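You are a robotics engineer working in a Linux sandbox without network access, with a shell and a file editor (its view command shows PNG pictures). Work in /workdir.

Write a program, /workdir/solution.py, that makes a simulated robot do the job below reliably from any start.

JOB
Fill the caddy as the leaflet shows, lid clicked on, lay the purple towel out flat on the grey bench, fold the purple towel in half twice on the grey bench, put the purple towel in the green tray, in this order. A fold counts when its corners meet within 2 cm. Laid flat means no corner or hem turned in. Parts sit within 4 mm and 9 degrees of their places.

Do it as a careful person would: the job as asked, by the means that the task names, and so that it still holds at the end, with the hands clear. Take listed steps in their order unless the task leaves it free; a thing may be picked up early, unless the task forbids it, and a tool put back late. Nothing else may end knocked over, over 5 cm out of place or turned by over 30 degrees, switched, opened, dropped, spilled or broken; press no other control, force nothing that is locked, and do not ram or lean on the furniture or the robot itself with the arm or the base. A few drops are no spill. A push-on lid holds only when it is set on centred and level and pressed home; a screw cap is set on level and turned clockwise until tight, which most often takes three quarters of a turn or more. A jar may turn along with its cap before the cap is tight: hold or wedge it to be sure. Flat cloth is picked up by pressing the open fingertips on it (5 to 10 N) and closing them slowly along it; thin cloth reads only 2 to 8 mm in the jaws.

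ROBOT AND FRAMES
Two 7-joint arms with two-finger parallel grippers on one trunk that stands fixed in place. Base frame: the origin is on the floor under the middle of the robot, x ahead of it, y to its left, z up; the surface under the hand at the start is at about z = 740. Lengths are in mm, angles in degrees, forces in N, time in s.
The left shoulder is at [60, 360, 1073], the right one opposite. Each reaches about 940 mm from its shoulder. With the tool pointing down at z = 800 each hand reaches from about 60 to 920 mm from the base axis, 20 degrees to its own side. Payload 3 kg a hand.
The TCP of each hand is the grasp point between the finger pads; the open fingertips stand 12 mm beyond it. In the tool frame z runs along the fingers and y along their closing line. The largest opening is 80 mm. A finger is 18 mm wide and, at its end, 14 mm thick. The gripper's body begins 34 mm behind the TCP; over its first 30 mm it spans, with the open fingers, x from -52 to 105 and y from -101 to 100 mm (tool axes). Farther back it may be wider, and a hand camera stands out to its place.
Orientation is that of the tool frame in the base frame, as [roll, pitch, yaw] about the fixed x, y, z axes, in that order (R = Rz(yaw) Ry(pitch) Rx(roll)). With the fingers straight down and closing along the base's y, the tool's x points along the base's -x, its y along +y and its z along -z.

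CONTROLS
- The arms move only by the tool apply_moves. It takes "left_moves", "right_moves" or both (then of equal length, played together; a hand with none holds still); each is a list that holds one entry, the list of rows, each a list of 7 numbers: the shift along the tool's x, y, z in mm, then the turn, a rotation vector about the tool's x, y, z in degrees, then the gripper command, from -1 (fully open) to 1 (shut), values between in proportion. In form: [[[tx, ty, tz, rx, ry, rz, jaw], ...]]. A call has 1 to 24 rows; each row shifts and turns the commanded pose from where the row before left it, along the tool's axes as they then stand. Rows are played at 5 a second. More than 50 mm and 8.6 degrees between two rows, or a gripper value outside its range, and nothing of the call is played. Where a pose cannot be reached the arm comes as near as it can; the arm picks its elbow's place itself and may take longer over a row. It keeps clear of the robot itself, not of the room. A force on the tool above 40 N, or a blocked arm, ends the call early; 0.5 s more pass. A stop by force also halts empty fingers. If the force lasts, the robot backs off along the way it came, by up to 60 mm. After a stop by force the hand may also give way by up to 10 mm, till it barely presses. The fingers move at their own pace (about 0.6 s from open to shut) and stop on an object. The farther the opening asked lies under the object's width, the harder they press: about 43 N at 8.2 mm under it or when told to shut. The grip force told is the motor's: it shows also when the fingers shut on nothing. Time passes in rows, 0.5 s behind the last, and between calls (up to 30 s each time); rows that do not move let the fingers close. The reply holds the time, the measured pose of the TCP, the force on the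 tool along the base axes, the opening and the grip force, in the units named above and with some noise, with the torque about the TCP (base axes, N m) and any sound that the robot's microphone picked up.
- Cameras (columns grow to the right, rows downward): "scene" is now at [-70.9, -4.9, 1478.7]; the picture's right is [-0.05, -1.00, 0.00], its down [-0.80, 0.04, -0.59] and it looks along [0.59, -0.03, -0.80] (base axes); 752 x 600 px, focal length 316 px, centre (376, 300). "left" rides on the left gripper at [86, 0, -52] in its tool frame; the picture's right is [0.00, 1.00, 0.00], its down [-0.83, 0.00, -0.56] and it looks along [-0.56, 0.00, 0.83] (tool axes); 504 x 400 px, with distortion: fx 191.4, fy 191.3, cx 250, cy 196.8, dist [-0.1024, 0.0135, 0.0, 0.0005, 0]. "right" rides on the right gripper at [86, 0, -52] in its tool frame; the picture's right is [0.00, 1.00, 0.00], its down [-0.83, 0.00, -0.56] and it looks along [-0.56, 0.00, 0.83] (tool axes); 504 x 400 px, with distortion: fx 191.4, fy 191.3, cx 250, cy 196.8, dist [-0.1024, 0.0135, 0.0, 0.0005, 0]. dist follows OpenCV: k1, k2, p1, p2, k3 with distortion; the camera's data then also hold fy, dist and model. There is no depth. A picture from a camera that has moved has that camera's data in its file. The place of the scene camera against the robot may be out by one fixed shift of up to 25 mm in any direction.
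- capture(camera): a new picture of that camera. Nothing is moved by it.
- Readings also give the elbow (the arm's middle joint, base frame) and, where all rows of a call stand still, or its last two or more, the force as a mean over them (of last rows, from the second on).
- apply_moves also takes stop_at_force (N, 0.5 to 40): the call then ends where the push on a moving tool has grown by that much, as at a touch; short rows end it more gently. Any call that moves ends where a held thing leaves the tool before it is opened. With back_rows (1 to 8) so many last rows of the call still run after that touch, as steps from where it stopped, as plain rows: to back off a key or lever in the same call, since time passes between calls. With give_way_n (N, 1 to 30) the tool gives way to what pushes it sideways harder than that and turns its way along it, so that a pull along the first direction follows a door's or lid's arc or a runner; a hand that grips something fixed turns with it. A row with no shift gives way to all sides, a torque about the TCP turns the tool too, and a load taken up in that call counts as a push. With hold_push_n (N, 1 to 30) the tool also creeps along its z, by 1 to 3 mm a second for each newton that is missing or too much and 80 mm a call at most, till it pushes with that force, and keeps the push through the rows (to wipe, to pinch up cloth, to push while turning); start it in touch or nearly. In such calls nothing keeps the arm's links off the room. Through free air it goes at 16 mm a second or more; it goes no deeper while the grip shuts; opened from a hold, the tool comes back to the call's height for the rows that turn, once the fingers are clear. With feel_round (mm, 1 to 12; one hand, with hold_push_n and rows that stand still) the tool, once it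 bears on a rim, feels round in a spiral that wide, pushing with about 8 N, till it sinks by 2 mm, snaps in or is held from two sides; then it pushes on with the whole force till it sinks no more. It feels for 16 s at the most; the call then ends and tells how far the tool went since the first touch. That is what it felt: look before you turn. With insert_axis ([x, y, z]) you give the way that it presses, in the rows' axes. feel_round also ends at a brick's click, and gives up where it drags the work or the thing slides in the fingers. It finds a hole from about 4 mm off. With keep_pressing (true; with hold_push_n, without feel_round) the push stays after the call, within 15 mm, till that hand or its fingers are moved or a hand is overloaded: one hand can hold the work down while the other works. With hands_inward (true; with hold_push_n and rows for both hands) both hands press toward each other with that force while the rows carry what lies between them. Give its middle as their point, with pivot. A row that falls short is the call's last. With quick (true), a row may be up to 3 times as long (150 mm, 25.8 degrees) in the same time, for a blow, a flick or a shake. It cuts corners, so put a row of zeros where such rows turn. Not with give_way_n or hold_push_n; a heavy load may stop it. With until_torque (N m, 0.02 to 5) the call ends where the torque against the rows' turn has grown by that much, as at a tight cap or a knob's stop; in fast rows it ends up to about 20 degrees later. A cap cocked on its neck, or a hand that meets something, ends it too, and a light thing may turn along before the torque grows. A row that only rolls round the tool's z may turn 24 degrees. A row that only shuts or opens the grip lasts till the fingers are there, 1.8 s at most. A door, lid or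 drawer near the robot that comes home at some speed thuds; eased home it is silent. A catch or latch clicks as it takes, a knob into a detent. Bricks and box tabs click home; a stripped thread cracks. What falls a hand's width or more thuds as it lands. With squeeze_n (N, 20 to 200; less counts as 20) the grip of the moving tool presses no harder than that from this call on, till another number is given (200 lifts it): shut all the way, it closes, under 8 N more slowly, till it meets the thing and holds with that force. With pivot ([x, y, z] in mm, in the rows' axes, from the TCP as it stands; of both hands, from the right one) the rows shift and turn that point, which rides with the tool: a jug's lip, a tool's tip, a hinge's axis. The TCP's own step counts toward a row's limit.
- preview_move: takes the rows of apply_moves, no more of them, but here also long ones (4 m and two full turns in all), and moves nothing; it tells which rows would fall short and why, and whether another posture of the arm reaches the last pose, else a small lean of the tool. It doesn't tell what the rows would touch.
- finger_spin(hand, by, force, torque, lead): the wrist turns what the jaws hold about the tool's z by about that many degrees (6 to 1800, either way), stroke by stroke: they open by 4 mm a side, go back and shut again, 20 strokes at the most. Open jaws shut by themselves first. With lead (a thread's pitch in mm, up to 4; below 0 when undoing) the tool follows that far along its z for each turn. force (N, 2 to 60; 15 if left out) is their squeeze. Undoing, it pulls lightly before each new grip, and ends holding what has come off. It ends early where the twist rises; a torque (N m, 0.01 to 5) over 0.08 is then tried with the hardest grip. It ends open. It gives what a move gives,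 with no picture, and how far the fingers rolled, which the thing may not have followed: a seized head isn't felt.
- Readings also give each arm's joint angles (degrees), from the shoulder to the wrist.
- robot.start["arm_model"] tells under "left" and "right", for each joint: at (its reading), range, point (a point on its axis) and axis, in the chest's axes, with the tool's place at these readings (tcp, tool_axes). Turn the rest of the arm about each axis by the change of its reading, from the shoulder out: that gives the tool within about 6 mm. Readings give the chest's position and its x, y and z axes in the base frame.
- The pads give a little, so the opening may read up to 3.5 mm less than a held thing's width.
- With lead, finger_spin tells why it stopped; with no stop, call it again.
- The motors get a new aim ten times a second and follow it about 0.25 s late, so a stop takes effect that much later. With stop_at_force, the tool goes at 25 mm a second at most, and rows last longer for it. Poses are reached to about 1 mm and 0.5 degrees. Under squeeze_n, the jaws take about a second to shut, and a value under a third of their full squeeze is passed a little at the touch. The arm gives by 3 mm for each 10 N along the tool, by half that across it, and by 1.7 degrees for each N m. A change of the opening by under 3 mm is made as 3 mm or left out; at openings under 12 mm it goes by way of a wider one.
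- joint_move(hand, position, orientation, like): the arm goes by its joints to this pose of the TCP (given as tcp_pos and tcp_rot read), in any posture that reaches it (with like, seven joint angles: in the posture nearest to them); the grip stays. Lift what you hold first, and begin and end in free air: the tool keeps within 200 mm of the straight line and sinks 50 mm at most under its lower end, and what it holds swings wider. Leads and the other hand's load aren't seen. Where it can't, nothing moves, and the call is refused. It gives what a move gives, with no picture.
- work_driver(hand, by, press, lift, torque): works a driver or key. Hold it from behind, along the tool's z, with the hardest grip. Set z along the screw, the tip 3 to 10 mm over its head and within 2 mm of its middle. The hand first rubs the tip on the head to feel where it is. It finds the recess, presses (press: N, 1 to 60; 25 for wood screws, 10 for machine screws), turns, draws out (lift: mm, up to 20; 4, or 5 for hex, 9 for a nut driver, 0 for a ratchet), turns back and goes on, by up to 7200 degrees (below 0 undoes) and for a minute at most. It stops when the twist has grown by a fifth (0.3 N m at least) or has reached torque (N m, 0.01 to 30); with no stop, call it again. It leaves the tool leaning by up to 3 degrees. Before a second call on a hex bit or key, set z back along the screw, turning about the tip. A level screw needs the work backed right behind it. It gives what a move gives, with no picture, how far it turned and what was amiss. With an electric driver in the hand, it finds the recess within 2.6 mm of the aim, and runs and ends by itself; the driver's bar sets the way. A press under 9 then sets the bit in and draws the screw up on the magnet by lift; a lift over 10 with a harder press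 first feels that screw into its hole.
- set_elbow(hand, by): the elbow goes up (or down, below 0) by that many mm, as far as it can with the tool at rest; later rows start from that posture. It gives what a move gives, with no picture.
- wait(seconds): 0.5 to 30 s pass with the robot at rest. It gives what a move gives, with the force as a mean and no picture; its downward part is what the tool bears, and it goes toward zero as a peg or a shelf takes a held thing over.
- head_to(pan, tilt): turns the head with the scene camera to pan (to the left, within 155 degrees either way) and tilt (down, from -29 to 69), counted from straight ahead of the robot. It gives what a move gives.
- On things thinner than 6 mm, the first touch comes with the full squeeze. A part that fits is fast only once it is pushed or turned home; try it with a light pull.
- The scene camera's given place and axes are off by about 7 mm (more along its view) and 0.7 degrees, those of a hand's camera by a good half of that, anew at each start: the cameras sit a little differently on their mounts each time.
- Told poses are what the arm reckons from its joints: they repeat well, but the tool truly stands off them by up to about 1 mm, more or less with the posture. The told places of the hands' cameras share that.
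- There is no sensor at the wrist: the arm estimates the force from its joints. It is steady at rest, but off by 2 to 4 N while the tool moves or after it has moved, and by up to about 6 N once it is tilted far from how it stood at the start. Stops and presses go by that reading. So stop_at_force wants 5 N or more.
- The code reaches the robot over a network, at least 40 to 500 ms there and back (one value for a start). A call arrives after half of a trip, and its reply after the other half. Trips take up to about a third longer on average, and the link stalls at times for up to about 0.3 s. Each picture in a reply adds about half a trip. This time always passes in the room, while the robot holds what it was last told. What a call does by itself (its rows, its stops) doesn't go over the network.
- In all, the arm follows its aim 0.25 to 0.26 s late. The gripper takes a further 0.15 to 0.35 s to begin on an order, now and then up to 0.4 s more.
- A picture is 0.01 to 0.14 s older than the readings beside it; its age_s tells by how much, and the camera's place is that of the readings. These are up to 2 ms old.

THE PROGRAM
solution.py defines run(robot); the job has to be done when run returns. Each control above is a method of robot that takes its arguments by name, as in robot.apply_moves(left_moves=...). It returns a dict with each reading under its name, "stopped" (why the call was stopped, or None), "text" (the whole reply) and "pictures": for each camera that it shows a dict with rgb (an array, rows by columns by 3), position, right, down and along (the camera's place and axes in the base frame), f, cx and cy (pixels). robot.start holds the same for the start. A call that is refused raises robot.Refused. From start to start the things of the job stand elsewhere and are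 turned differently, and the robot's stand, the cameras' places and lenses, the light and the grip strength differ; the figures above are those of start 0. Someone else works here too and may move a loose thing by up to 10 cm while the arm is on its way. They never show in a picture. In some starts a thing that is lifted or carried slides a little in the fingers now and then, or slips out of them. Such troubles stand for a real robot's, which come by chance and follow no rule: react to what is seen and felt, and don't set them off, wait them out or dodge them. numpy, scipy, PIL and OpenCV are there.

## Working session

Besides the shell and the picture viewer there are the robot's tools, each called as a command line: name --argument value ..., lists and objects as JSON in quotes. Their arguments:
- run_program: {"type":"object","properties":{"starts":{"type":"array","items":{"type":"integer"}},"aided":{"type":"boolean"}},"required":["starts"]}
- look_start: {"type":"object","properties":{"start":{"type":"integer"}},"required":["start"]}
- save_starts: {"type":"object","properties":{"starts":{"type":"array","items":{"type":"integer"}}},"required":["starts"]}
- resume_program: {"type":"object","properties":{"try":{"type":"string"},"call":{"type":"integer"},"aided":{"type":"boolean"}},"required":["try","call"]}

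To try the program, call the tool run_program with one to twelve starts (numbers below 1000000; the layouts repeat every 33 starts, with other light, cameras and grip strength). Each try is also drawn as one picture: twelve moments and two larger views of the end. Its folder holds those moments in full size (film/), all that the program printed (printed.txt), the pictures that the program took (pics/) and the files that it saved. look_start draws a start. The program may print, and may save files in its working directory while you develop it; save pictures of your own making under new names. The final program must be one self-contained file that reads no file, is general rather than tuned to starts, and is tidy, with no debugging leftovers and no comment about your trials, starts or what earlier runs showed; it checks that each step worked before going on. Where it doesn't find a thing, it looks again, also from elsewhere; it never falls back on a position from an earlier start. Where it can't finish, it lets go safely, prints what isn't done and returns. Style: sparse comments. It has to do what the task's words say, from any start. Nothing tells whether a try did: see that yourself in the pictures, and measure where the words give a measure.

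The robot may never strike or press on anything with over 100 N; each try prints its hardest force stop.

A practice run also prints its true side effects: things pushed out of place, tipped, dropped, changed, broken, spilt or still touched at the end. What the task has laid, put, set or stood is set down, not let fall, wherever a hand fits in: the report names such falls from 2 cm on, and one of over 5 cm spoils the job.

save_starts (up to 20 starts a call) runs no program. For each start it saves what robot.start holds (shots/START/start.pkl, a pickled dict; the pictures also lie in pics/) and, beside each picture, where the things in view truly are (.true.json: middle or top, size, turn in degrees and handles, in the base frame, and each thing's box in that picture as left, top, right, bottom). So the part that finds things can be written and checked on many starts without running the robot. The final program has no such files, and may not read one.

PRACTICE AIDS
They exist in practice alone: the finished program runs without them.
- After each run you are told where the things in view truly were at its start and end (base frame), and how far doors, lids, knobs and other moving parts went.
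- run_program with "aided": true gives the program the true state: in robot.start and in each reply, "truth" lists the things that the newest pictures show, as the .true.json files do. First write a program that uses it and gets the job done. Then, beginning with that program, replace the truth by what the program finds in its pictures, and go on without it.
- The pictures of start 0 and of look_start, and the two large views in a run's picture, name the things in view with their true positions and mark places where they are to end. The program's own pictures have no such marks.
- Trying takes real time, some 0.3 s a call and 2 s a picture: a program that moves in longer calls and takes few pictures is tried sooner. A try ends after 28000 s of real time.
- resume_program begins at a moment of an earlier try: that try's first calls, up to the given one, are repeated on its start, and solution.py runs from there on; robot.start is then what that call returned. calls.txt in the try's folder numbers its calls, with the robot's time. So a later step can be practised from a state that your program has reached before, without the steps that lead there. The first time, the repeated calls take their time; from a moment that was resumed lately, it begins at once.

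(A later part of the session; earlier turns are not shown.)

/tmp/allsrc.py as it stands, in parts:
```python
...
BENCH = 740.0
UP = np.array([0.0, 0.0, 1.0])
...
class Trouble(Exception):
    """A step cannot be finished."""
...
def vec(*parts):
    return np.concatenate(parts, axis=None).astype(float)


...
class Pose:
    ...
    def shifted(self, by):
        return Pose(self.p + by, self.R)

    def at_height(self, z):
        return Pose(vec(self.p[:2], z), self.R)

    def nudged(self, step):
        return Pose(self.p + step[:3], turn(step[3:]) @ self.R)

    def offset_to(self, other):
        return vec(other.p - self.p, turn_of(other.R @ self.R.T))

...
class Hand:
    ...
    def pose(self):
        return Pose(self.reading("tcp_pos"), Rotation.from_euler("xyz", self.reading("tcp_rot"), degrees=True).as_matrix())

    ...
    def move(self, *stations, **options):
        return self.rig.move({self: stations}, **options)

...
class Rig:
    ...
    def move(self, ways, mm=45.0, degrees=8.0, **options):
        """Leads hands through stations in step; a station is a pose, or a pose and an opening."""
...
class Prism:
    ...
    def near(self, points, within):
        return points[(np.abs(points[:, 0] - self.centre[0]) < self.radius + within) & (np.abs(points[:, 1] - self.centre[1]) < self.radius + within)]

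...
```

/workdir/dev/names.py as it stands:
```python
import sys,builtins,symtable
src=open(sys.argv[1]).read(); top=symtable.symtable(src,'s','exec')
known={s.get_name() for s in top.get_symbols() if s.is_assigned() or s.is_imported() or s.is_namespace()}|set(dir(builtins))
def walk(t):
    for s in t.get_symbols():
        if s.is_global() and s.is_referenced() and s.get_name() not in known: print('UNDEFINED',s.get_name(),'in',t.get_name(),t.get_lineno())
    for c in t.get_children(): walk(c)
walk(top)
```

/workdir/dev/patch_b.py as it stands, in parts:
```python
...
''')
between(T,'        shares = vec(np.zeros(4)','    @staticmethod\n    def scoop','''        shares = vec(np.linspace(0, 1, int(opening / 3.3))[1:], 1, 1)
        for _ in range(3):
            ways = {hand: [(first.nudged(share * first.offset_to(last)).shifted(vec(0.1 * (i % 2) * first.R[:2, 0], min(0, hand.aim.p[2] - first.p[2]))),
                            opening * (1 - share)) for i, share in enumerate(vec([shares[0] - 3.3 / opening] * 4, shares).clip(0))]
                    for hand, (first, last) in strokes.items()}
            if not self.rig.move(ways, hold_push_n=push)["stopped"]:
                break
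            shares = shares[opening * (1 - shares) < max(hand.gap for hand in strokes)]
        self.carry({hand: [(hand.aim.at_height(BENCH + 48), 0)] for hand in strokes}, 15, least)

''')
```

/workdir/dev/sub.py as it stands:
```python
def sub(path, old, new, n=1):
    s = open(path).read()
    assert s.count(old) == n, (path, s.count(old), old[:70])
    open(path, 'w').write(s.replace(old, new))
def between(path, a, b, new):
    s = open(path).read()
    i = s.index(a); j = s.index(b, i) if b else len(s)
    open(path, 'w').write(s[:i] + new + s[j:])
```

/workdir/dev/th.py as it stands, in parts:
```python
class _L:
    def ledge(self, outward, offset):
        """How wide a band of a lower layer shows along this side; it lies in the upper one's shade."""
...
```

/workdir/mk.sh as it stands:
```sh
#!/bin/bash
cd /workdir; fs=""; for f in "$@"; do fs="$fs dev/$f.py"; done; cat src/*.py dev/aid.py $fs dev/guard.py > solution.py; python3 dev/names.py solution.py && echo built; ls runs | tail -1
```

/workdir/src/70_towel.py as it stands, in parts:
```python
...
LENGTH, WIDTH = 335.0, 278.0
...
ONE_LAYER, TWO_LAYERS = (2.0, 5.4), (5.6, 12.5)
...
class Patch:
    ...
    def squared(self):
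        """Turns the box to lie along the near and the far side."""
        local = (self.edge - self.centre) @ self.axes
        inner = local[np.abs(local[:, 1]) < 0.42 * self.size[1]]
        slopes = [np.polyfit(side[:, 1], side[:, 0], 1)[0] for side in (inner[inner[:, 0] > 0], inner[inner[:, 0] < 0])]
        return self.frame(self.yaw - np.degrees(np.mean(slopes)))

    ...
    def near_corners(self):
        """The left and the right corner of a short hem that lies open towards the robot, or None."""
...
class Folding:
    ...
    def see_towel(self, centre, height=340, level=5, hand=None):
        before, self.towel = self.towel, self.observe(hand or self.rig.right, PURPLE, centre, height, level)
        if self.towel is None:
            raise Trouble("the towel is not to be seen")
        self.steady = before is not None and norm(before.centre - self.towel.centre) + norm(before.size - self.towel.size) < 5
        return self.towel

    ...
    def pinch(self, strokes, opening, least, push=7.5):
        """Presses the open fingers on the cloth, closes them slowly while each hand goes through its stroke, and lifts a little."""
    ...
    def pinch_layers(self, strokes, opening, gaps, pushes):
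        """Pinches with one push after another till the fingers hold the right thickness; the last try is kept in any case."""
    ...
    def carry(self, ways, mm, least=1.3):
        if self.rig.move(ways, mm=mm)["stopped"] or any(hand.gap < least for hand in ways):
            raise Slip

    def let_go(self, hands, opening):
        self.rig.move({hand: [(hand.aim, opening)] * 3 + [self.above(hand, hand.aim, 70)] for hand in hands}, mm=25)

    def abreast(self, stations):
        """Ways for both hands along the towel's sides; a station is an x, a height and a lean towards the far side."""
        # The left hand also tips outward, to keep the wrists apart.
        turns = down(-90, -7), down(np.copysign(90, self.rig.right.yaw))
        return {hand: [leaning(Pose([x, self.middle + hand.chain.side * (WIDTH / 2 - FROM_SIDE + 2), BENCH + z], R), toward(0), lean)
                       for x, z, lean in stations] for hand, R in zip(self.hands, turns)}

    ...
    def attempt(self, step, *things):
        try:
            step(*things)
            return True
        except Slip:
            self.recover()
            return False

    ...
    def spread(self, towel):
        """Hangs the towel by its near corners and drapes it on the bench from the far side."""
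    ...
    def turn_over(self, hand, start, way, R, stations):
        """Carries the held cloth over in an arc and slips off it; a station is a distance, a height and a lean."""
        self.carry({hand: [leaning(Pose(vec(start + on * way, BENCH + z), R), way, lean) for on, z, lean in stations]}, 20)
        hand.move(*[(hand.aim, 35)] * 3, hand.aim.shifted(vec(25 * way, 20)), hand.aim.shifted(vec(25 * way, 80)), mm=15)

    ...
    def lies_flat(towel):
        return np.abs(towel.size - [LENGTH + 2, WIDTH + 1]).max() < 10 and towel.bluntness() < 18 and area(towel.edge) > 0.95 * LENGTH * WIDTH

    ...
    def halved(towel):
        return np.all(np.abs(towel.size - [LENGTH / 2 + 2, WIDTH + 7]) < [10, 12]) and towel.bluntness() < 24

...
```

```bash
cd /workdir; python3 - <<'EOF'
s=open('dev/patch_b.py').read()
i=s.index("between(T,'        shares = vec(np.zeros(4)'")
s=s[:i]+'''between(T,'        shares = vec(np.zeros(4)','    @staticmethod\\n    def scoop',"""        done = 0.0
        for _ in range(3):
            shares, ways = vec([done] * 4, np.linspace(done, 1, max(2, int(opening * (1 - done) / 3.3)))[1:], 1, 1), {}
            for hand, (first, last) in strokes.items():
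                poses = [first.nudged(share * first.offset_to(last)) for share in shares]
                sunk = (hand.aim.p - poses[0].p) * UP
                ways[hand] = [(pose.shifted(sunk + 0.1 * (i % 2) * first.R[:, 0]), opening * (1 - shares[i])) for i, pose in enumerate(poses)]
            if not self.rig.move(ways, hold_push_n=push)["stopped"]:
                break
            done = np.clip(1 - max(hand.gap for hand in strokes) / opening, 0, 1)
        self.carry({hand: [hand.aim.at_height(BENCH + 48)] for hand in strokes}, 15, least)

""")
between(T,'    def spread(','        strokes = {}',\'\'\'    def spread(self, towel, reverse=False):
        """Hangs the towel by its near corners and drapes it on the bench from the far side, or so that its other hem comes near."""
\'\'\')
sub(T,'for hand, (point, inward) in zip(self.hands, corners):','for hand, (point, inward) in zip(self.hands, towel.near_corners()):')
sub(T,"""        self.pinch_layers(strokes, 40, ONE_LAYER, (7.5, 4.5, 3.5))
        x = self.near + 50
""","""        self.pinch(strokes, 40, ONE_LAYER[0])
        x = self.near + 50
        if reverse:
            self.carry(self.abreast([(x + 70, 355, 0)]), 32)
            self.carry(self.abreast([(x + 85, 310, 0), (x + 140, 285, 0), (x + 230, 150, -10), (x + 230, 48, -15)]), 20)
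            return self.let_go(self.hands, 45)
""")
sub(T,'self.pinch_layers({hand: stroke}, 40, ONE_LAYER, (7.5, 4.5, 3.5))','self.pinch({hand: stroke}, 40, ONE_LAYER[0])')
sub(T,'way = [(2, 165, 15), (8, 145, 15), (35, 120, 8), (100, 76, -10), (150, 40, -22), (175, 30, -22), (173, 26, 22)]',
      'way = [(15, 168, 15), (58, 140, 12), (112, 86, -5), (154, 42, -22), (175, 30, -22), (173, 26, 22)]')
between(T,'        stroke = [Pose(vec(fold - min(half','        self.turn_over(hand, fold',"""        pose = Pose(vec(fold - min(half - 45, towel.size[which] / 2 + 10) * way, BENCH + 21 + 10 * which), R)
        (least, most), pushes = (TWO_LAYERS, (6, 8, 10)) if which else (ONE_LAYER, (4.5, 3.5, 5.5))
        for push in pushes:
            self.pinch({hand: [pose] * 2}, 42, ONE_LAYER[0], push)
            if least < hand.gap < most or push == pushes[-1]:
                break
            hand.move(pose, *[(pose, 42)] * 3, mm=15)
            self.steady = True
""")
sub(T,"""    @staticmethod
    def quartered(""",\'\'\'    @staticmethod
    def even(towel):
        """Whether the upper half reaches the lower one's hem; the left end, which goes inside the second fold, matters most."""
        ahead, left = towel.squared().axes.T
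        return towel.ledge(-ahead, 108 * left) < 7 and towel.ledge(-ahead, -108 * left) < 12

    @staticmethod
    def quartered(\'\'\')
between(T,'        folds = 0\\n        for _ in range(18)','        raise Trouble("the towel could not be laid',"""        folds = drapes = 0
        for rounds_left in range(18, -1, -1):
            x, y, height, level = views[folds]
            towel = self.see_towel(vec(self.near + x, self.middle + y), height, level)
            if folds == 2 and self.quartered(towel):
                return towel
            if folds and self.halved(towel) and (rounds_left < 8 or self.even(towel)):
                self.attempt(self.fold_along, towel)
                folds = 2
            elif self.lies_flat(towel):
                self.attempt(self.fold_across, towel)
                folds, drapes = 1, 0
            elif folds and towel.size[folds - 1] < 0.65 * (LENGTH, WIDTH)[folds - 1]:
                folds -= self.attempt(self.open_fold, towel, folds - 1)
            elif towel.near_corners() is None:
                self.attempt(self.shake_out, towel)
                folds = drapes = 0
            else:
                # A hem that is turned under stays so while it is the one that is held.
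                reverse = drapes > (towel.size[0] > LENGTH - 14)
                draped = self.attempt(self.spread, towel, reverse)
                folds, drapes = 0, 0 if reverse else drapes + draped
""")
s=open('dev/th.py').read()
open('dev/th.py','w').write(s[s.index('import copy'):])
'''
open('dev/patch_b.py','w').write(s)
EOF
python3 dev/patch_b.py && sed -n '/def pinch/,/def scoop/p;/def spread/,/def shake_out/p;/def open_fold/,/def draw_in/p' src/70_towel.py; cat dev/guard.py dev/xc.py dev/x5.py
```

```text
    def pinch(self, strokes, opening, least, push=7.5):
        """Presses the open fingers on the cloth, closes them slowly while each hand goes through its stroke, and lifts a little."""
        for hand in self.hands:
            if hand not in strokes:
                self.room.park(hand)
        for hand, (first, last) in reversed(strokes.items()):
            hand.jaws(opening)
            self.room.travel(hand, self.above(hand, first, 80), [first.shifted(20 * UP), first, last])
        if not (self.steady or all(self.unmoved(hand) for hand in strokes)):
            raise Slip
        self.rig.move({hand: [first.shifted(20 * UP), first] for hand, (first, _) in strokes.items()}, mm=25)
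        done = 0.0
        for _ in range(3):
            shares, ways = vec([done] * 4, np.linspace(done, 1, max(2, int(opening * (1 - done) / 3.3)))[1:], 1, 1), {}
            for hand, (first, last) in strokes.items():
                poses = [first.nudged(share * first.offset_to(last)) for share in shares]
                sunk = (hand.aim.p - poses[0].p) * UP
                ways[hand] = [(pose.shifted(sunk + 0.1 * (i % 2) * first.R[:, 0]), opening * (1 - shares[i])) for i, pose in enumerate(poses)]
            if not self.rig.move(ways, hold_push_n=push)["stopped"]:
                break
            done = np.clip(1 - max(hand.gap for hand in strokes) / opening, 0, 1)
        self.carry({hand: [hand.aim.at_height(BENCH + 48)] for hand in strokes}, 15, least)

    @staticmethod
    def scoop(edge, inward, depth, opening, leans, level, gap):
    def spread(self, towel, reverse=False):
        """Hangs the towel by its near corners and drapes it on the bench from the far side, or so that its other hem comes near."""
        strokes = {}
        for hand, (point, inward) in zip(self.hands, towel.near_corners()):
            ahead = inward + 45 * hand.chain.side
            along = ahead - 90 * hand.chain.side
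            strokes[hand] = [Pose(vec(point + FROM_HEM * toward(ahead) + FROM_SIDE * toward(along), BENCH + 19), down(along))] * 2
        self.pinch(strokes, 40, ONE_LAYER[0])
        x = self.near + 50
        if reverse:
            self.carry(self.abreast([(x + 70, 355, 0)]), 32)
            self.carry(self.abreast([(x + 85, 310, 0), (x + 140, 285, 0), (x + 230, 150, -10), (x + 230, 48, -15)]), 20)
            return self.let_go(self.hands, 45)
        self.carry(self.abreast([(x + 130, 355, 0), (x + 322, 355, 0)]), 32)
        self.carry(self.abreast([(x + 305, 310, 0), (x + 250, 287, 0), (x, 45, 20)]), 20)
        self.rig.move({hand: [(hand.aim, 60)] * 3 for hand in self.hands})
        self.rig.move(self.abreast([(x - 7, 32, 15), (x - 52, 25, 15)]), mm=15)
        self.rig.move({hand: [self.above(hand, hand.aim, 70)] for hand in self.hands}, mm=25)

    def shake_out(self, towel):
    def open_fold(self, towel, which):
        """Turns back the upper half of the first or the second fold, where that has not come out well."""
        hand, way, half = self.rig.right, towel.axes[:, which], (LENGTH, WIDTH)[which] / 2
        fold, R = towel.side(way), down(towel.yaw - 90 * (1 - which))
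        pose = Pose(vec(fold - min(half - 45, towel.size[which] / 2 + 10) * way, BENCH + 21 + 10 * which), R)
        (least, most), pushes = (TWO_LAYERS, (6, 8, 10)) if which else (ONE_LAYER, (4.5, 3.5, 5.5))
        for push in pushes:
            self.pinch({hand: [pose] * 2}, 42, ONE_LAYER[0], push)
            if least < hand.gap < most or push == pushes[-1]:
                break
            hand.move(pose, *[(pose, 42)] * 3, mm=15)
            self.steady = True
        self.turn_over(hand, fold, way, R, [(-half / 2, 90, 0), (0, half - 25, 0), (half - 75, 85, 5), (half - 40, 45, 10)])

    def draw_in(self, towel, tray):
_run = run
def run(robot):
    import traceback
    try: _run(robot)
    except Exception:
        print('>> CRASH', ' | '.join(l.strip() for l in traceback.format_exc().split('\n')[-7:] if l.strip() and '~' not in l and '^' not in l))
    finally: save_log()
def now(T):
    c = tt(T.rig.state)[0]
    if c is None: T.rig.right.look(); c = tt()[0]
    return c[[1, 2, 3, 0], :2]
def strip_s(c): return 'R%s L%s' % (ii(c[1] - c[0]), ii(c[2] - c[3]))
def pack_s(c): return 'B%s C%s D%s =%.0f' % (*[ii(p - c[0]) for p in c[1:]], max(norm(p - q) for p in c for q in c))
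def begin(robot):
    rig = Rig(robot); room = Room(rig); F = Filling(rig, room)
    room.park(rig.left); room.things["unseen"] = [Prism(cuboid(300, 800, 870) + [550, 0, 0])]
    F.survey(); WALL[0] = room
    T = Folding(rig, room); T.choose_lane(); return T
def flat(T):
    lane = vec(T.near + LENGTH / 2, T.middle); towel = T.see_towel(lane)
    for k in range(5):
        if T.lies_flat(towel): return towel
        T.attempt(T.spread, towel); towel = T.see_towel(lane)
    raise Trouble('no flat')
PATHS = dict(base=[(15, 168, 15), (60, 140, 15), (160, 62, 22), (180, 26, 22)],
             steep=[(2, 165, 15), (8, 145, 15), (30, 120, 15), (80, 76, 18), (138, 26, 22)],
             mid=[(2, 165, 15), (8, 145, 15), (35, 120, 15), (100, 76, 18), (170, 26, 22)])
def fold1(T, towel, e=(-9.5, -9.5), phi=0, path='base', o=45, keep=0):
    ahead, strokes = towel.axes[:, 0], {}
    for hand, shift in zip(T.hands, e):
        outward = hand.chain.side * towel.axes[:, 1]
        hems = [towel.side(sense * ahead, 95 * outward) for sense in (1, -1)]
        point = towel.side(outward) - FROM_SIDE * outward + ((np.mean(hems, axis=0) - towel.centre) @ ahead + shift) * ahead
        strokes[hand] = [Pose(vec(point, BENCH + 19), down(towel.yaw - 90 - phi))] * 2
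    T.pinch(strokes, o, 3.0); x = T.near + 25; P = PATHS[path]
    def ab(st): return {h: [Pose(p.p, yawed(-keep * phi) @ p.R) for p in w] for h, w in T.abreast([(x + a, z, l) for a, z, l in st]).items()}
    T.carry(ab([(LENGTH / 2 - 25, 190, 0), (0, 190, 15)]), 20); c = tt(T.rig.state)[0]
    s = 'hang %s' % (c is not None and '%s z%s Ax%d' % (strip_s(c[[1, 2, 3, 0], :2]), ii(c[[1, 2, 3, 0], 2] - 740), c[1, 0] - x))
    T.carry(ab(P), 15); c = now(T); s += ' held %s Ax%d' % (strip_s(c), c[0, 0] - x)
    T.rig.move({hand: [(hand.aim, opening) for opening in (13, 21, 30, 30, 30)] for hand in T.hands})
    a = P[-1][0]; T.rig.move(ab([(a + 35, 28, 22), (a + 40, 75, 22), (a + 25, 150, 10)]), mm=12)
    return s
def run(robot):
    T = begin(robot); half = vec(T.near + 120, T.middle)
    for var in VARS[START]:
        towel = flat(T)
        try: s = fold1(T, towel, **var)
        except Slip: T.recover(); continue
        towel = T.see_towel(half, 260, 8)
        print('>> RES', str(var).replace("'", '').replace(' ', ''), s, 'END', strip_s(now(T)), 'top %d' % (tt()[2] - 740), ii(towel.size))
```

```bash
cd /workdir; cat > dev/cap.py <<'EOF'
class Cap(Exception): pass
_c3 = Rig.call
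def _capped(self, control, **kw):
    if self.state['t'] > CAP: raise Cap('time cap')
    return _c3(self, control, **kw)
Rig.call = _capped
CAP = 860
EOF
./mk.sh vars hooks th f2 cap
```

```text
built
088_start31
```

run_program --starts '[333,334,335,337,338,344,346,348,351,353,355,356]' --aided true

```text
start 333: the program ran to its end; ended at 658 s after 328 calls; force stops 0; side effects: none; picture: runs/089_start333/film.png
truly, at the start (base frame, mm): hand cream jar middle [324.0, -325.0, 765.0], turned 42.0 degrees; nail oil bottle middle [464.0, -378.0, 781.0], turned 76.0 degrees; sanding block middle [277.0, -195.0, 752.0], turned -120.0 degrees; nail file middle [316.0, -375.0, 805.0], turned -90.0 degrees; cuticle stick middle [317.0, -412.0, 805.0], turned -90.0 degrees; dotting pen middle [318.0, -452.0, 806.0], turned -90.0 degrees; dusting brush middle [470.0, -326.0, 787.0], turned 6.0 degrees; cream jar lid middle [388.0, -313.0, 754.0], turned -90.0 degrees; purple towel middle [444.0, -52.0, 754.0], its own corners [[460.0, -40.0, 743.0], [557.0, -128.0, 746.0], [390.0, -209.0, 743.0], [326.0, 46.0, 743.0]], 48% lying open; grey bench top [648.0, -48.0, 740.0], turned -90.0 degrees; green tray top [424.0, 226.0, 744.0], turned -107.0 degrees; caddy leaflet middle [749.0, 5.0, 873.0], turned -98.0 degrees; wooden caddy middle [558.0, -353.0, 762.0], turned -90.0 degrees; caddy work board middle [453.0, -353.0, 755.0], turned -90.0 degrees; green tray middle [424.0, 226.0, 749.0], turned -107.0 degrees; laundry bin middle [801.0, -449.0, 770.0], turned -55.0 degrees
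truly, at the end (base frame, mm): hand cream jar middle [538.0, -280.0, 781.0], turned 31.0 degrees; nail oil bottle middle [539.0, -340.0, 797.0], turned -91.0 degrees; sanding block middle [539.0, -412.0, 776.0], turned 89.0 degrees; nail file middle [586.0, -274.0, 807.0], turned 90.0 degrees; cuticle stick middle [584.0, -321.0, 807.0], turned -180.0 degrees; dotting pen middle [586.0, -369.0, 808.0], turned 150.0 degrees; dusting brush middle [586.0, -425.0, 803.0], turned 35.0 degrees; cream jar lid middle [538.0, -280.0, 799.0], turned -76.0 degrees; purple towel middle [422.0, 230.0, 756.0], its own corners [[327.0, 209.0, 770.0], [332.0, 194.0, 747.0], [321.0, 197.0, 751.0], [320.0, 190.0, 765.0]], 27% lying open; grey bench top [648.0, -48.0, 740.0], turned -90.0 degrees; green tray top [424.0, 226.0, 744.0], turned -107.0 degrees; caddy work board middle [453.0, -353.0, 755.0], turned -90.0 degrees; wooden caddy middle [558.0, -353.0, 762.0], turned -90.0 degrees; green tray middle [424.0, 226.0, 749.0], turned -107.0 degrees; pink t-shirt middle [762.0, 386.0, 775.0], its own corners (two of the hem, then the upper outer ends) [[786.0, 326.0, 741.0], [739.0, 376.0, 741.0], [772.0, 493.0, 741.0], [800.0, 410.0, 741.0]], the middle of its top edge [783.0, 402.0, 817.0], 17% lying open

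start 334: the program ran to its end; ended at 846 s after 422 calls; force stops 0; side effects: none; picture: runs/089_start334/film.png
truly, at the start (base frame, mm): hand cream jar middle [453.0, -173.0, 765.0], turned -90.0 degrees; nail oil bottle middle [444.0, -232.0, 781.0], turned -46.0 degrees; sanding block middle [313.0, -140.0, 760.0], turned -54.0 degrees; nail file middle [316.0, -275.0, 805.0], turned -90.0 degrees; cuticle stick middle [317.0, -312.0, 805.0], turned -90.0 degrees; dotting pen middle [318.0, -352.0, 806.0], turned -90.0 degrees; dusting brush middle [460.0, -331.0, 787.0], turned 59.0 degrees; cream jar lid middle [388.0, -213.0, 754.0], turned -90.0 degrees; purple towel middle [444.0, 48.0, 754.0], its own corners [[460.0, 60.0, 743.0], [557.0, -28.0, 746.0], [390.0, -109.0, 743.0], [325.0, 146.0, 743.0]], 48% lying open; grey bench top [648.0, 52.0, 740.0], turned -90.0 degrees; green tray top [474.0, 350.0, 744.0], turned -80.0 degrees; wooden caddy middle [558.0, -253.0, 762.0], turned -90.0 degrees; caddy work board middle [453.0, -253.0, 755.0], turned -90.0 degrees; green tray middle [474.0, 350.0, 749.0], turned -80.0 degrees; laundry bin middle [792.0, -419.0, 770.0], turned -88.0 degrees; caddy leaflet middle [802.0, -56.0, 873.0], turned -94.0 degrees
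truly, at the end (base frame, mm): hand cream jar middle [539.0, -180.0, 781.0], turned -121.0 degrees; nail oil bottle middle [539.0, -240.0, 797.0], turned -90.0 degrees; sanding block middle [538.0, -313.0, 776.0], turned -90.0 degrees; nail file middle [586.0, -175.0, 807.0], turned -90.0 degrees; cuticle stick middle [585.0, -224.0, 807.0], turned -16.0 degrees; dotting pen middle [586.0, -268.0, 808.0], turned 179.0 degrees; dusting brush middle [586.0, -325.0, 803.0], turned 88.0 degrees; cream jar lid middle [539.0, -180.0, 799.0], turned 76.0 degrees; purple towel middle [465.0, 352.0, 756.0], its own corners [[387.0, 294.0, 769.0], [398.0, 282.0, 747.0], [389.0, 278.0, 752.0], [390.0, 274.0, 766.0]], 27% lying open; grey bench top [648.0, 52.0, 740.0], turned -90.0 degrees; green tray top [474.0, 350.0, 744.0], turned -80.0 degrees; caddy work board middle [453.0, -253.0, 755.0], turned -90.0 degrees; green tray middle [474.0, 350.0, 749.0], turned -80.0 degrees; wooden caddy middle [558.0, -253.0, 762.0], turned -90.0 degrees; pink t-shirt middle [762.0, 486.0, 775.0], its own corners (two of the hem, then the upper outer ends) [[786.0, 426.0, 741.0], [739.0, 476.0, 741.0], [772.0, 593.0, 741.0], [800.0, 510.0, 741.0]], the middle of its top edge [783.0, 502.0, 817.0], 17% lying open

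start 335: the program ran to its end; ended at 863 s after 532 calls; force stops 0; side effects: ct towel is still touched; picture: runs/089_start335/film.png
truly, at the start (base frame, mm): hand cream jar middle [453.0, -173.0, 765.0], turned -90.0 degrees; nail oil bottle middle [475.0, -234.0, 781.0], turned 158.0 degrees; sanding block middle [436.0, -507.0, 752.0], turned 179.0 degrees; nail file middle [316.0, -275.0, 805.0], turned -90.0 degrees; cuticle stick middle [316.0, -312.0, 805.0], turned -90.0 degrees; dotting pen middle [318.0, -352.0, 806.0], turned -90.0 degrees; dusting brush middle [442.0, -357.0, 787.0], turned 81.0 degrees; cream jar lid middle [383.0, -178.0, 754.0], turned -103.0 degrees; purple towel middle [444.0, 48.0, 754.0], its own corners [[460.0, 60.0, 743.0], [557.0, -28.0, 746.0], [390.0, -109.0, 743.0], [326.0, 146.0, 743.0]], 48% lying open; grey bench top [648.0, 52.0, 740.0], turned -90.0 degrees; green tray top [420.0, 343.0, 744.0], turned -85.0 degrees; wooden caddy middle [558.0, -253.0, 762.0], turned -90.0 degrees; caddy work board middle [453.0, -253.0, 755.0], turned -90.0 degrees; caddy leaflet middle [792.0, 103.0, 873.0], turned -97.0 degrees; green tray middle [420.0, 343.0, 749.0], turned -85.0 degrees; laundry bin middle [855.0, -351.0, 770.0], turned -101.0 degrees
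truly, at the end (base frame, mm): hand cream jar middle [538.0, -182.0, 781.0], turned -57.0 degrees; nail oil bottle middle [539.0, -242.0, 797.0], turned -89.0 degrees; sanding block middle [538.0, -314.0, 776.0], turned -90.0 degrees; nail file middle [589.0, -176.0, 807.0], turned -90.0 degrees; cuticle stick middle [586.0, -222.0, 807.0], turned -179.0 degrees; dotting pen middle [586.0, -271.0, 808.0], turned -180.0 degrees; dusting brush middle [586.0, -327.0, 803.0], turned 97.0 degrees; cream jar lid middle [538.0, -182.0, 799.0], turned -98.0 degrees; purple towel middle [443.0, 48.0, 753.0], its own corners [[460.0, 60.0, 743.0], [557.0, -28.0, 746.0], [390.0, -109.0, 743.0], [326.0, 146.0, 743.0]], 48% lying open; grey bench top [648.0, 52.0, 740.0], turned -90.0 degrees; green tray top [420.0, 343.0, 744.0], turned -85.0 degrees; caddy work board middle [453.0, -253.0, 755.0], turned -90.0 degrees; green tray middle [420.0, 343.0, 749.0], turned -85.0 degrees; wooden caddy middle [558.0, -254.0, 762.0], turned -90.0 degrees; caddy leaflet middle [792.0, 103.0, 873.0], turned -97.0 degrees

start 337: the program ran to its end; ended at 861 s after 434 calls; force stops 0; side effects: none; picture: runs/089_start337/film.png
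truly, at the start (base frame, mm): hand cream jar middle [453.0, -173.0, 765.0], turned -90.0 degrees; nail oil bottle middle [349.0, -311.0, 781.0], turned 174.0 degrees; nail file middle [316.0, -275.0, 805.0], turned -90.0 degrees; cuticle stick middle [317.0, -312.0, 805.0], turned -90.0 degrees; dotting pen middle [318.0, -352.0, 806.0], turned -90.0 degrees; dusting brush middle [433.0, -323.0, 787.0], turned -90.0 degrees; cream jar lid middle [388.0, -213.0, 754.0], turned -90.0 degrees; purple towel middle [444.0, 48.0, 754.0], its own corners [[460.0, 60.0, 743.0], [557.0, -28.0, 746.0], [390.0, -109.0, 743.0], [325.0, 146.0, 743.0]], 48% lying open; grey bench top [648.0, 52.0, 740.0], turned -90.0 degrees; green tray top [437.0, 381.0, 744.0], turned -121.0 degrees; wooden caddy middle [558.0, -253.0, 762.0], turned -90.0 degrees; caddy leaflet middle [748.0, 114.0, 873.0], turned -93.0 degrees; caddy work board middle [453.0, -253.0, 755.0], turned -90.0 degrees; laundry bin middle [779.0, -391.0, 770.0], turned -92.0 degrees; green tray middle [437.0, 381.0, 749.0], turned -121.0 degrees
truly, at the end (base frame, mm): hand cream jar middle [538.0, -181.0, 781.0], turned -89.0 degrees; nail file middle [589.0, -175.0, 807.0], turned -90.0 degrees; cuticle stick middle [586.0, -226.0, 807.0], turned -16.0 degrees; cream jar lid middle [538.0, -181.0, 799.0], turned -28.0 degrees; purple towel middle [444.0, 48.0, 754.0], its own corners [[460.0, 60.0, 743.0], [557.0, -28.0, 746.0], [390.0, -109.0, 743.0], [325.0, 146.0, 743.0]], 48% lying open; grey bench top [648.0, 52.0, 740.0], turned -90.0 degrees; green tray top [437.0, 381.0, 744.0], turned -121.0 degrees; caddy work board middle [453.0, -253.0, 755.0], turned -90.0 degrees; wooden caddy middle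 [559.0, -253.0, 762.0], turned -90.0 degrees; green tray middle [437.0, 381.0, 749.0], turned -121.0 degrees; caddy leaflet middle [748.0, 114.0, 873.0], turned -93.0 degrees; pink t-shirt middle [762.0, 486.0, 775.0], its own corners (two of the hem, then the upper outer ends) [[786.0, 426.0, 741.0], [739.0, 476.0, 741.0], [772.0, 593.0, 741.0], [800.0, 510.0, 741.0]], the middle of its top edge [783.0, 502.0, 817.0], 17% lying open

start 338: the simulator could not run this start; take another

start 344: the program ran to its end; ended at 629 s after 316 calls; force stops 0; side effects: none; picture: runs/089_start344/film.png
truly, at the start (base frame, mm): hand cream jar middle [453.0, -173.0, 765.0], turned -90.0 degrees; nail oil bottle middle [453.0, -248.0, 781.0], turned -90.0 degrees; sanding block middle [299.0, -149.0, 760.0], turned 136.0 degrees; nail file middle [316.0, -275.0, 805.0], turned -90.0 degrees; cuticle stick middle [317.0, -312.0, 805.0], turned -90.0 degrees; dotting pen middle [318.0, -352.0, 806.0], turned -90.0 degrees; dusting brush middle [372.0, -316.0, 787.0], turned 140.0 degrees; cream jar lid middle [388.0, -213.0, 754.0], turned -90.0 degrees; purple towel middle [444.0, 48.0, 754.0], its own corners [[460.0, 60.0, 743.0], [557.0, -28.0, 746.0], [390.0, -109.0, 743.0], [325.0, 146.0, 743.0]], 48% lying open; grey bench top [648.0, 52.0, 740.0], turned -90.0 degrees; green tray top [488.0, 324.0, 744.0], turned -72.0 degrees; wooden caddy middle [558.0, -253.0, 762.0], turned -90.0 degrees; caddy work board middle [453.0, -253.0, 755.0], turned -90.0 degrees; green tray middle [488.0, 324.0, 749.0], turned -72.0 degrees; laundry bin middle [806.0, -415.0, 770.0], turned -88.0 degrees; caddy leaflet middle [819.0, -49.0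, 873.0], turned -86.0 degrees
truly, at the end (base frame, mm): hand cream jar middle [539.0, -181.0, 781.0], turned -44.0 degrees; nail oil bottle middle [538.0, -240.0, 797.0], turned -91.0 degrees; sanding block middle [538.0, -312.0, 776.0], turned 90.0 degrees; nail file middle [586.0, -175.0, 807.0], turned -89.0 degrees; cuticle stick middle [586.0, -225.0, 807.0], turned -16.0 degrees; dotting pen middle [588.0, -267.0, 808.0], turned 164.0 degrees; dusting brush middle [586.0, -325.0, 803.0], turned 170.0 degrees; cream jar lid middle [539.0, -181.0, 799.0], turned -137.0 degrees; purple towel middle [480.0, 320.0, 757.0], its own corners [[420.0, 256.0, 764.0], [425.0, 245.0, 747.0], [409.0, 237.0, 747.0], [410.0, 232.0, 763.0]], 27% lying open; grey bench top [648.0, 52.0, 740.0], turned -90.0 degrees; green tray top [488.0, 324.0, 744.0], turned -72.0 degrees; caddy work board middle [453.0, -253.0, 755.0], turned -90.0 degrees; wooden caddy middle [558.0, -253.0, 762.0], turned -90.0 degrees; green tray middle [488.0, 324.0, 749.0], turned -72.0 degrees; pink t-shirt middle [762.0, 486.0, 775.0], its own corners (two of the hem, then the upper outer ends) [[786.0, 426.0, 741.0], [739.0, 476.0, 741.0], [772.0, 593.0, 741.0], [800.0, 510.0, 741.0]], the middle of its top edge [783.0, 502.0, 817.0], 17% lying open

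start 346: the simulator could not run this start; take another

start 348: the program ran to its end; ended at 677 s after 329 calls; force stops 0; side effects: none; picture: runs/089_start348/film.png
truly, at the start (base frame, mm): hand cream jar middle [453.0, -173.0, 765.0], turned -90.0 degrees; nail oil bottle middle [352.0, -307.0, 781.0], turned 85.0 degrees; sanding block middle [289.0, -155.0, 760.0], turned 116.0 degrees; nail file middle [316.0, -275.0, 805.0], turned -90.0 degrees; cuticle stick middle [317.0, -312.0, 805.0], turned -90.0 degrees; dotting pen middle [318.0, -352.0, 806.0], turned -90.0 degrees; dusting brush middle [424.0, -295.0, 787.0], turned 85.0 degrees; cream jar lid middle [388.0, -213.0, 754.0], turned -90.0 degrees; purple towel middle [444.0, 48.0, 754.0], its own corners [[460.0, 60.0, 743.0], [557.0, -28.0, 746.0], [390.0, -109.0, 743.0], [325.0, 146.0, 743.0]], 48% lying open; grey bench top [648.0, 52.0, 740.0], turned -90.0 degrees; green tray top [469.0, 335.0, 744.0], turned -71.0 degrees; wooden caddy middle [558.0, -253.0, 762.0], turned -90.0 degrees; caddy work board middle [453.0, -253.0, 755.0], turned -90.0 degrees; caddy leaflet middle [796.0, -7.0, 873.0], turned -89.0 degrees; green tray middle [469.0, 335.0, 749.0], turned -71.0 degrees; laundry bin middle [787.0, -397.0, 770.0], turned -85.0 degrees
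truly, at the end (base frame, mm): hand cream jar middle [538.0, -180.0, 781.0], turned -101.0 degrees; nail oil bottle middle [538.0, -241.0, 797.0], turned -90.0 degrees; sanding block middle [538.0, -313.0, 776.0], turned 90.0 degrees; nail file middle [586.0, -175.0, 807.0], turned -90.0 degrees; cuticle stick middle [585.0, -225.0, 807.0], turned -16.0 degrees; dotting pen middle [587.0, -267.0, 808.0], turned -179.0 degrees; dusting brush middle [586.0, -326.0, 803.0], turned 114.0 degrees; cream jar lid middle [538.0, -180.0, 799.0], turned -30.0 degrees; purple towel middle [468.0, 343.0, 757.0], its own corners [[413.0, 256.0, 766.0], [409.0, 267.0, 747.0], [421.0, 255.0, 751.0], [414.0, 249.0, 760.0]], 27% lying open; grey bench top [648.0, 52.0, 740.0], turned -90.0 degrees; green tray top [469.0, 335.0, 744.0], turned -71.0 degrees; caddy work board middle [453.0, -253.0, 755.0], turned -90.0 degrees; green tray middle [469.0, 335.0, 749.0], turned -71.0 degrees; wooden caddy middle [558.0, -253.0, 762.0], turned -90.0 degrees; pink t-shirt middle [762.0, 486.0, 775.0], its own corners (two of the hem, then the upper outer ends) [[786.0, 426.0, 741.0], [739.0, 476.0, 741.0], [772.0, 593.0, 741.0], [800.0, 510.0, 741.0]], the middle of its top edge [783.0, 502.0, 817.0], 17% lying open

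start 351: the simulator could not run this start; take another

start 353: the simulator could not run this start; take another

start 355: the program ran to its end; ended at 591 s after 301 calls; force stops 0; side effects: none; picture: runs/089_start355/film.png
truly, at the start (base frame, mm): hand cream jar middle [453.0, -173.0, 765.0], turned -90.0 degrees; nail oil bottle middle [429.0, -263.0, 781.0], turned -64.0 degrees; sanding block middle [297.0, -74.0, 752.0], turned 99.0 degrees; nail file middle [316.0, -275.0, 805.0], turned -90.0 degrees; cuticle stick middle [316.0, -312.0, 805.0], turned -90.0 degrees; dotting pen middle [318.0, -352.0, 806.0], turned -90.0 degrees; dusting brush middle [476.0, -254.0, 787.0], turned 91.0 degrees; cream jar lid middle [388.0, -213.0, 754.0], turned -90.0 degrees; purple towel middle [444.0, 48.0, 754.0], its own corners [[460.0, 60.0, 743.0], [557.0, -28.0, 746.0], [390.0, -109.0, 743.0], [326.0, 146.0, 743.0]], 48% lying open; grey bench top [648.0, 52.0, 740.0], turned -90.0 degrees; green tray top [456.0, 356.0, 744.0], turned -101.0 degrees; wooden caddy middle [558.0, -253.0, 762.0], turned -90.0 degrees; caddy leaflet middle [789.0, 51.0, 873.0], turned -103.0 degrees; caddy work board middle [453.0, -253.0, 755.0], turned -90.0 degrees; green tray middle [456.0, 356.0, 749.0], turned -101.0 degrees; laundry bin middle [810.0, -379.0, 770.0], turned -95.0 degrees
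truly, at the end (base frame, mm): hand cream jar middle [538.0, -180.0, 781.0], turned -12.0 degrees; nail oil bottle middle [538.0, -240.0, 797.0], turned -91.0 degrees; sanding block middle [538.0, -313.0, 776.0], turned 90.0 degrees; nail file middle [589.0, -175.0, 807.0], turned -90.0 degrees; cuticle stick middle [586.0, -220.0, 807.0], turned -179.0 degrees; dotting pen middle [586.0, -268.0, 808.0], turned 165.0 degrees; dusting brush middle [587.0, -325.0, 803.0], turned 121.0 degrees; cream jar lid middle [538.0, -180.0, 799.0], turned -85.0 degrees; purple towel middle [447.0, 369.0, 757.0], its own corners [[361.0, 342.0, 766.0], [361.0, 330.0, 747.0], [344.0, 333.0, 747.0], [346.0, 323.0, 760.0]], 27% lying open; grey bench top [648.0, 52.0, 740.0], turned -90.0 degrees; green tray top [456.0, 356.0, 744.0], turned -101.0 degrees; green tray middle [456.0, 356.0, 749.0], turned -101.0 degrees; caddy work board middle [453.0, -253.0, 755.0], turned -90.0 degrees; wooden caddy middle [558.0, -253.0, 762.0], turned -90.0 degrees; pink t-shirt middle [762.0, 485.0, 775.0], its own corners (two of the hem, then the upper outer ends) [[786.0, 425.0, 741.0], [739.0, 476.0, 741.0], [772.0, 593.0, 741.0], [801.0, 510.0, 741.0]], the middle of its top edge [784.0, 501.0, 817.0], 17% lying open

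start 356: the program ran to its end; ended at 782 s after 376 calls; force stops 0; side effects: none; picture: runs/089_start356/film.png
truly, at the start (base frame, mm): hand cream jar middle [453.0, -173.0, 765.0], turned -90.0 degrees; nail oil bottle middle [437.0, -273.0, 781.0], turned 162.0 degrees; sanding block middle [278.0, -150.0, 758.0], turned -46.0 degrees; nail file middle [316.0, -275.0, 805.0], turned -90.0 degrees; cuticle stick middle [316.0, -312.0, 805.0], turned -90.0 degrees; dotting pen middle [318.0, -352.0, 806.0], turned -90.0 degrees; dusting brush middle [403.0, -331.0, 787.0], turned 47.0 degrees; cream jar lid middle [388.0, -213.0, 754.0], turned -90.0 degrees; purple towel middle [444.0, 48.0, 754.0], its own corners [[460.0, 60.0, 743.0], [557.0, -28.0, 746.0], [390.0, -109.0, 743.0], [326.0, 146.0, 743.0]], 48% lying open; grey bench top [648.0, 52.0, 740.0], turned -90.0 degrees; green tray top [437.0, 401.0, 744.0], turned -81.0 degrees; wooden caddy middle [558.0, -253.0, 762.0], turned -90.0 degrees; caddy work board middle [453.0, -253.0, 755.0], turned -90.0 degrees; laundry bin middle [841.0, -366.0, 770.0], turned -73.0 degrees; green tray middle [437.0, 401.0, 749.0], turned -81.0 degrees; caddy leaflet middle [803.0, 60.0, 873.0], turned -81.0 degrees
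truly, at the end (base frame, mm): hand cream jar middle [539.0, -180.0, 781.0], turned -103.0 degrees; nail oil bottle middle [539.0, -242.0, 797.0], turned -90.0 degrees; sanding block middle [539.0, -314.0, 776.0], turned 90.0 degrees; nail file middle [589.0, -175.0, 807.0], turned -90.0 degrees; cuticle stick middle [585.0, -225.0, 807.0], turned -16.0 degrees; dotting pen middle [588.0, -266.0, 808.0], turned 164.0 degrees; dusting brush middle [587.0, -326.0, 803.0], turned 91.0 degrees; cream jar lid middle [539.0, -180.0, 799.0], turned 0.0 degrees; purple towel middle [427.0, 409.0, 757.0], its own corners [[360.0, 353.0, 768.0], [361.0, 342.0, 747.0], [344.0, 338.0, 747.0], [344.0, 330.0, 764.0]], 27% lying open; grey bench top [648.0, 52.0, 740.0], turned -90.0 degrees; green tray top [437.0, 401.0, 744.0], turned -81.0 degrees; green tray middle [437.0, 401.0, 749.0], turned -81.0 degrees; caddy work board middle [453.0, -253.0, 755.0], turned -90.0 degrees; wooden caddy middle [558.0, -253.0, 762.0], turned -90.0 degrees; pink t-shirt middle [762.0, 485.0, 775.0], its own corners (two of the hem, then the upper outer ends) [[786.0, 425.0, 741.0], [739.0, 476.0, 741.0], [772.0, 593.0, 741.0], [801.0, 510.0, 741.0]], the middle of its top edge [784.0, 501.0, 817.0], 17% lying open
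```

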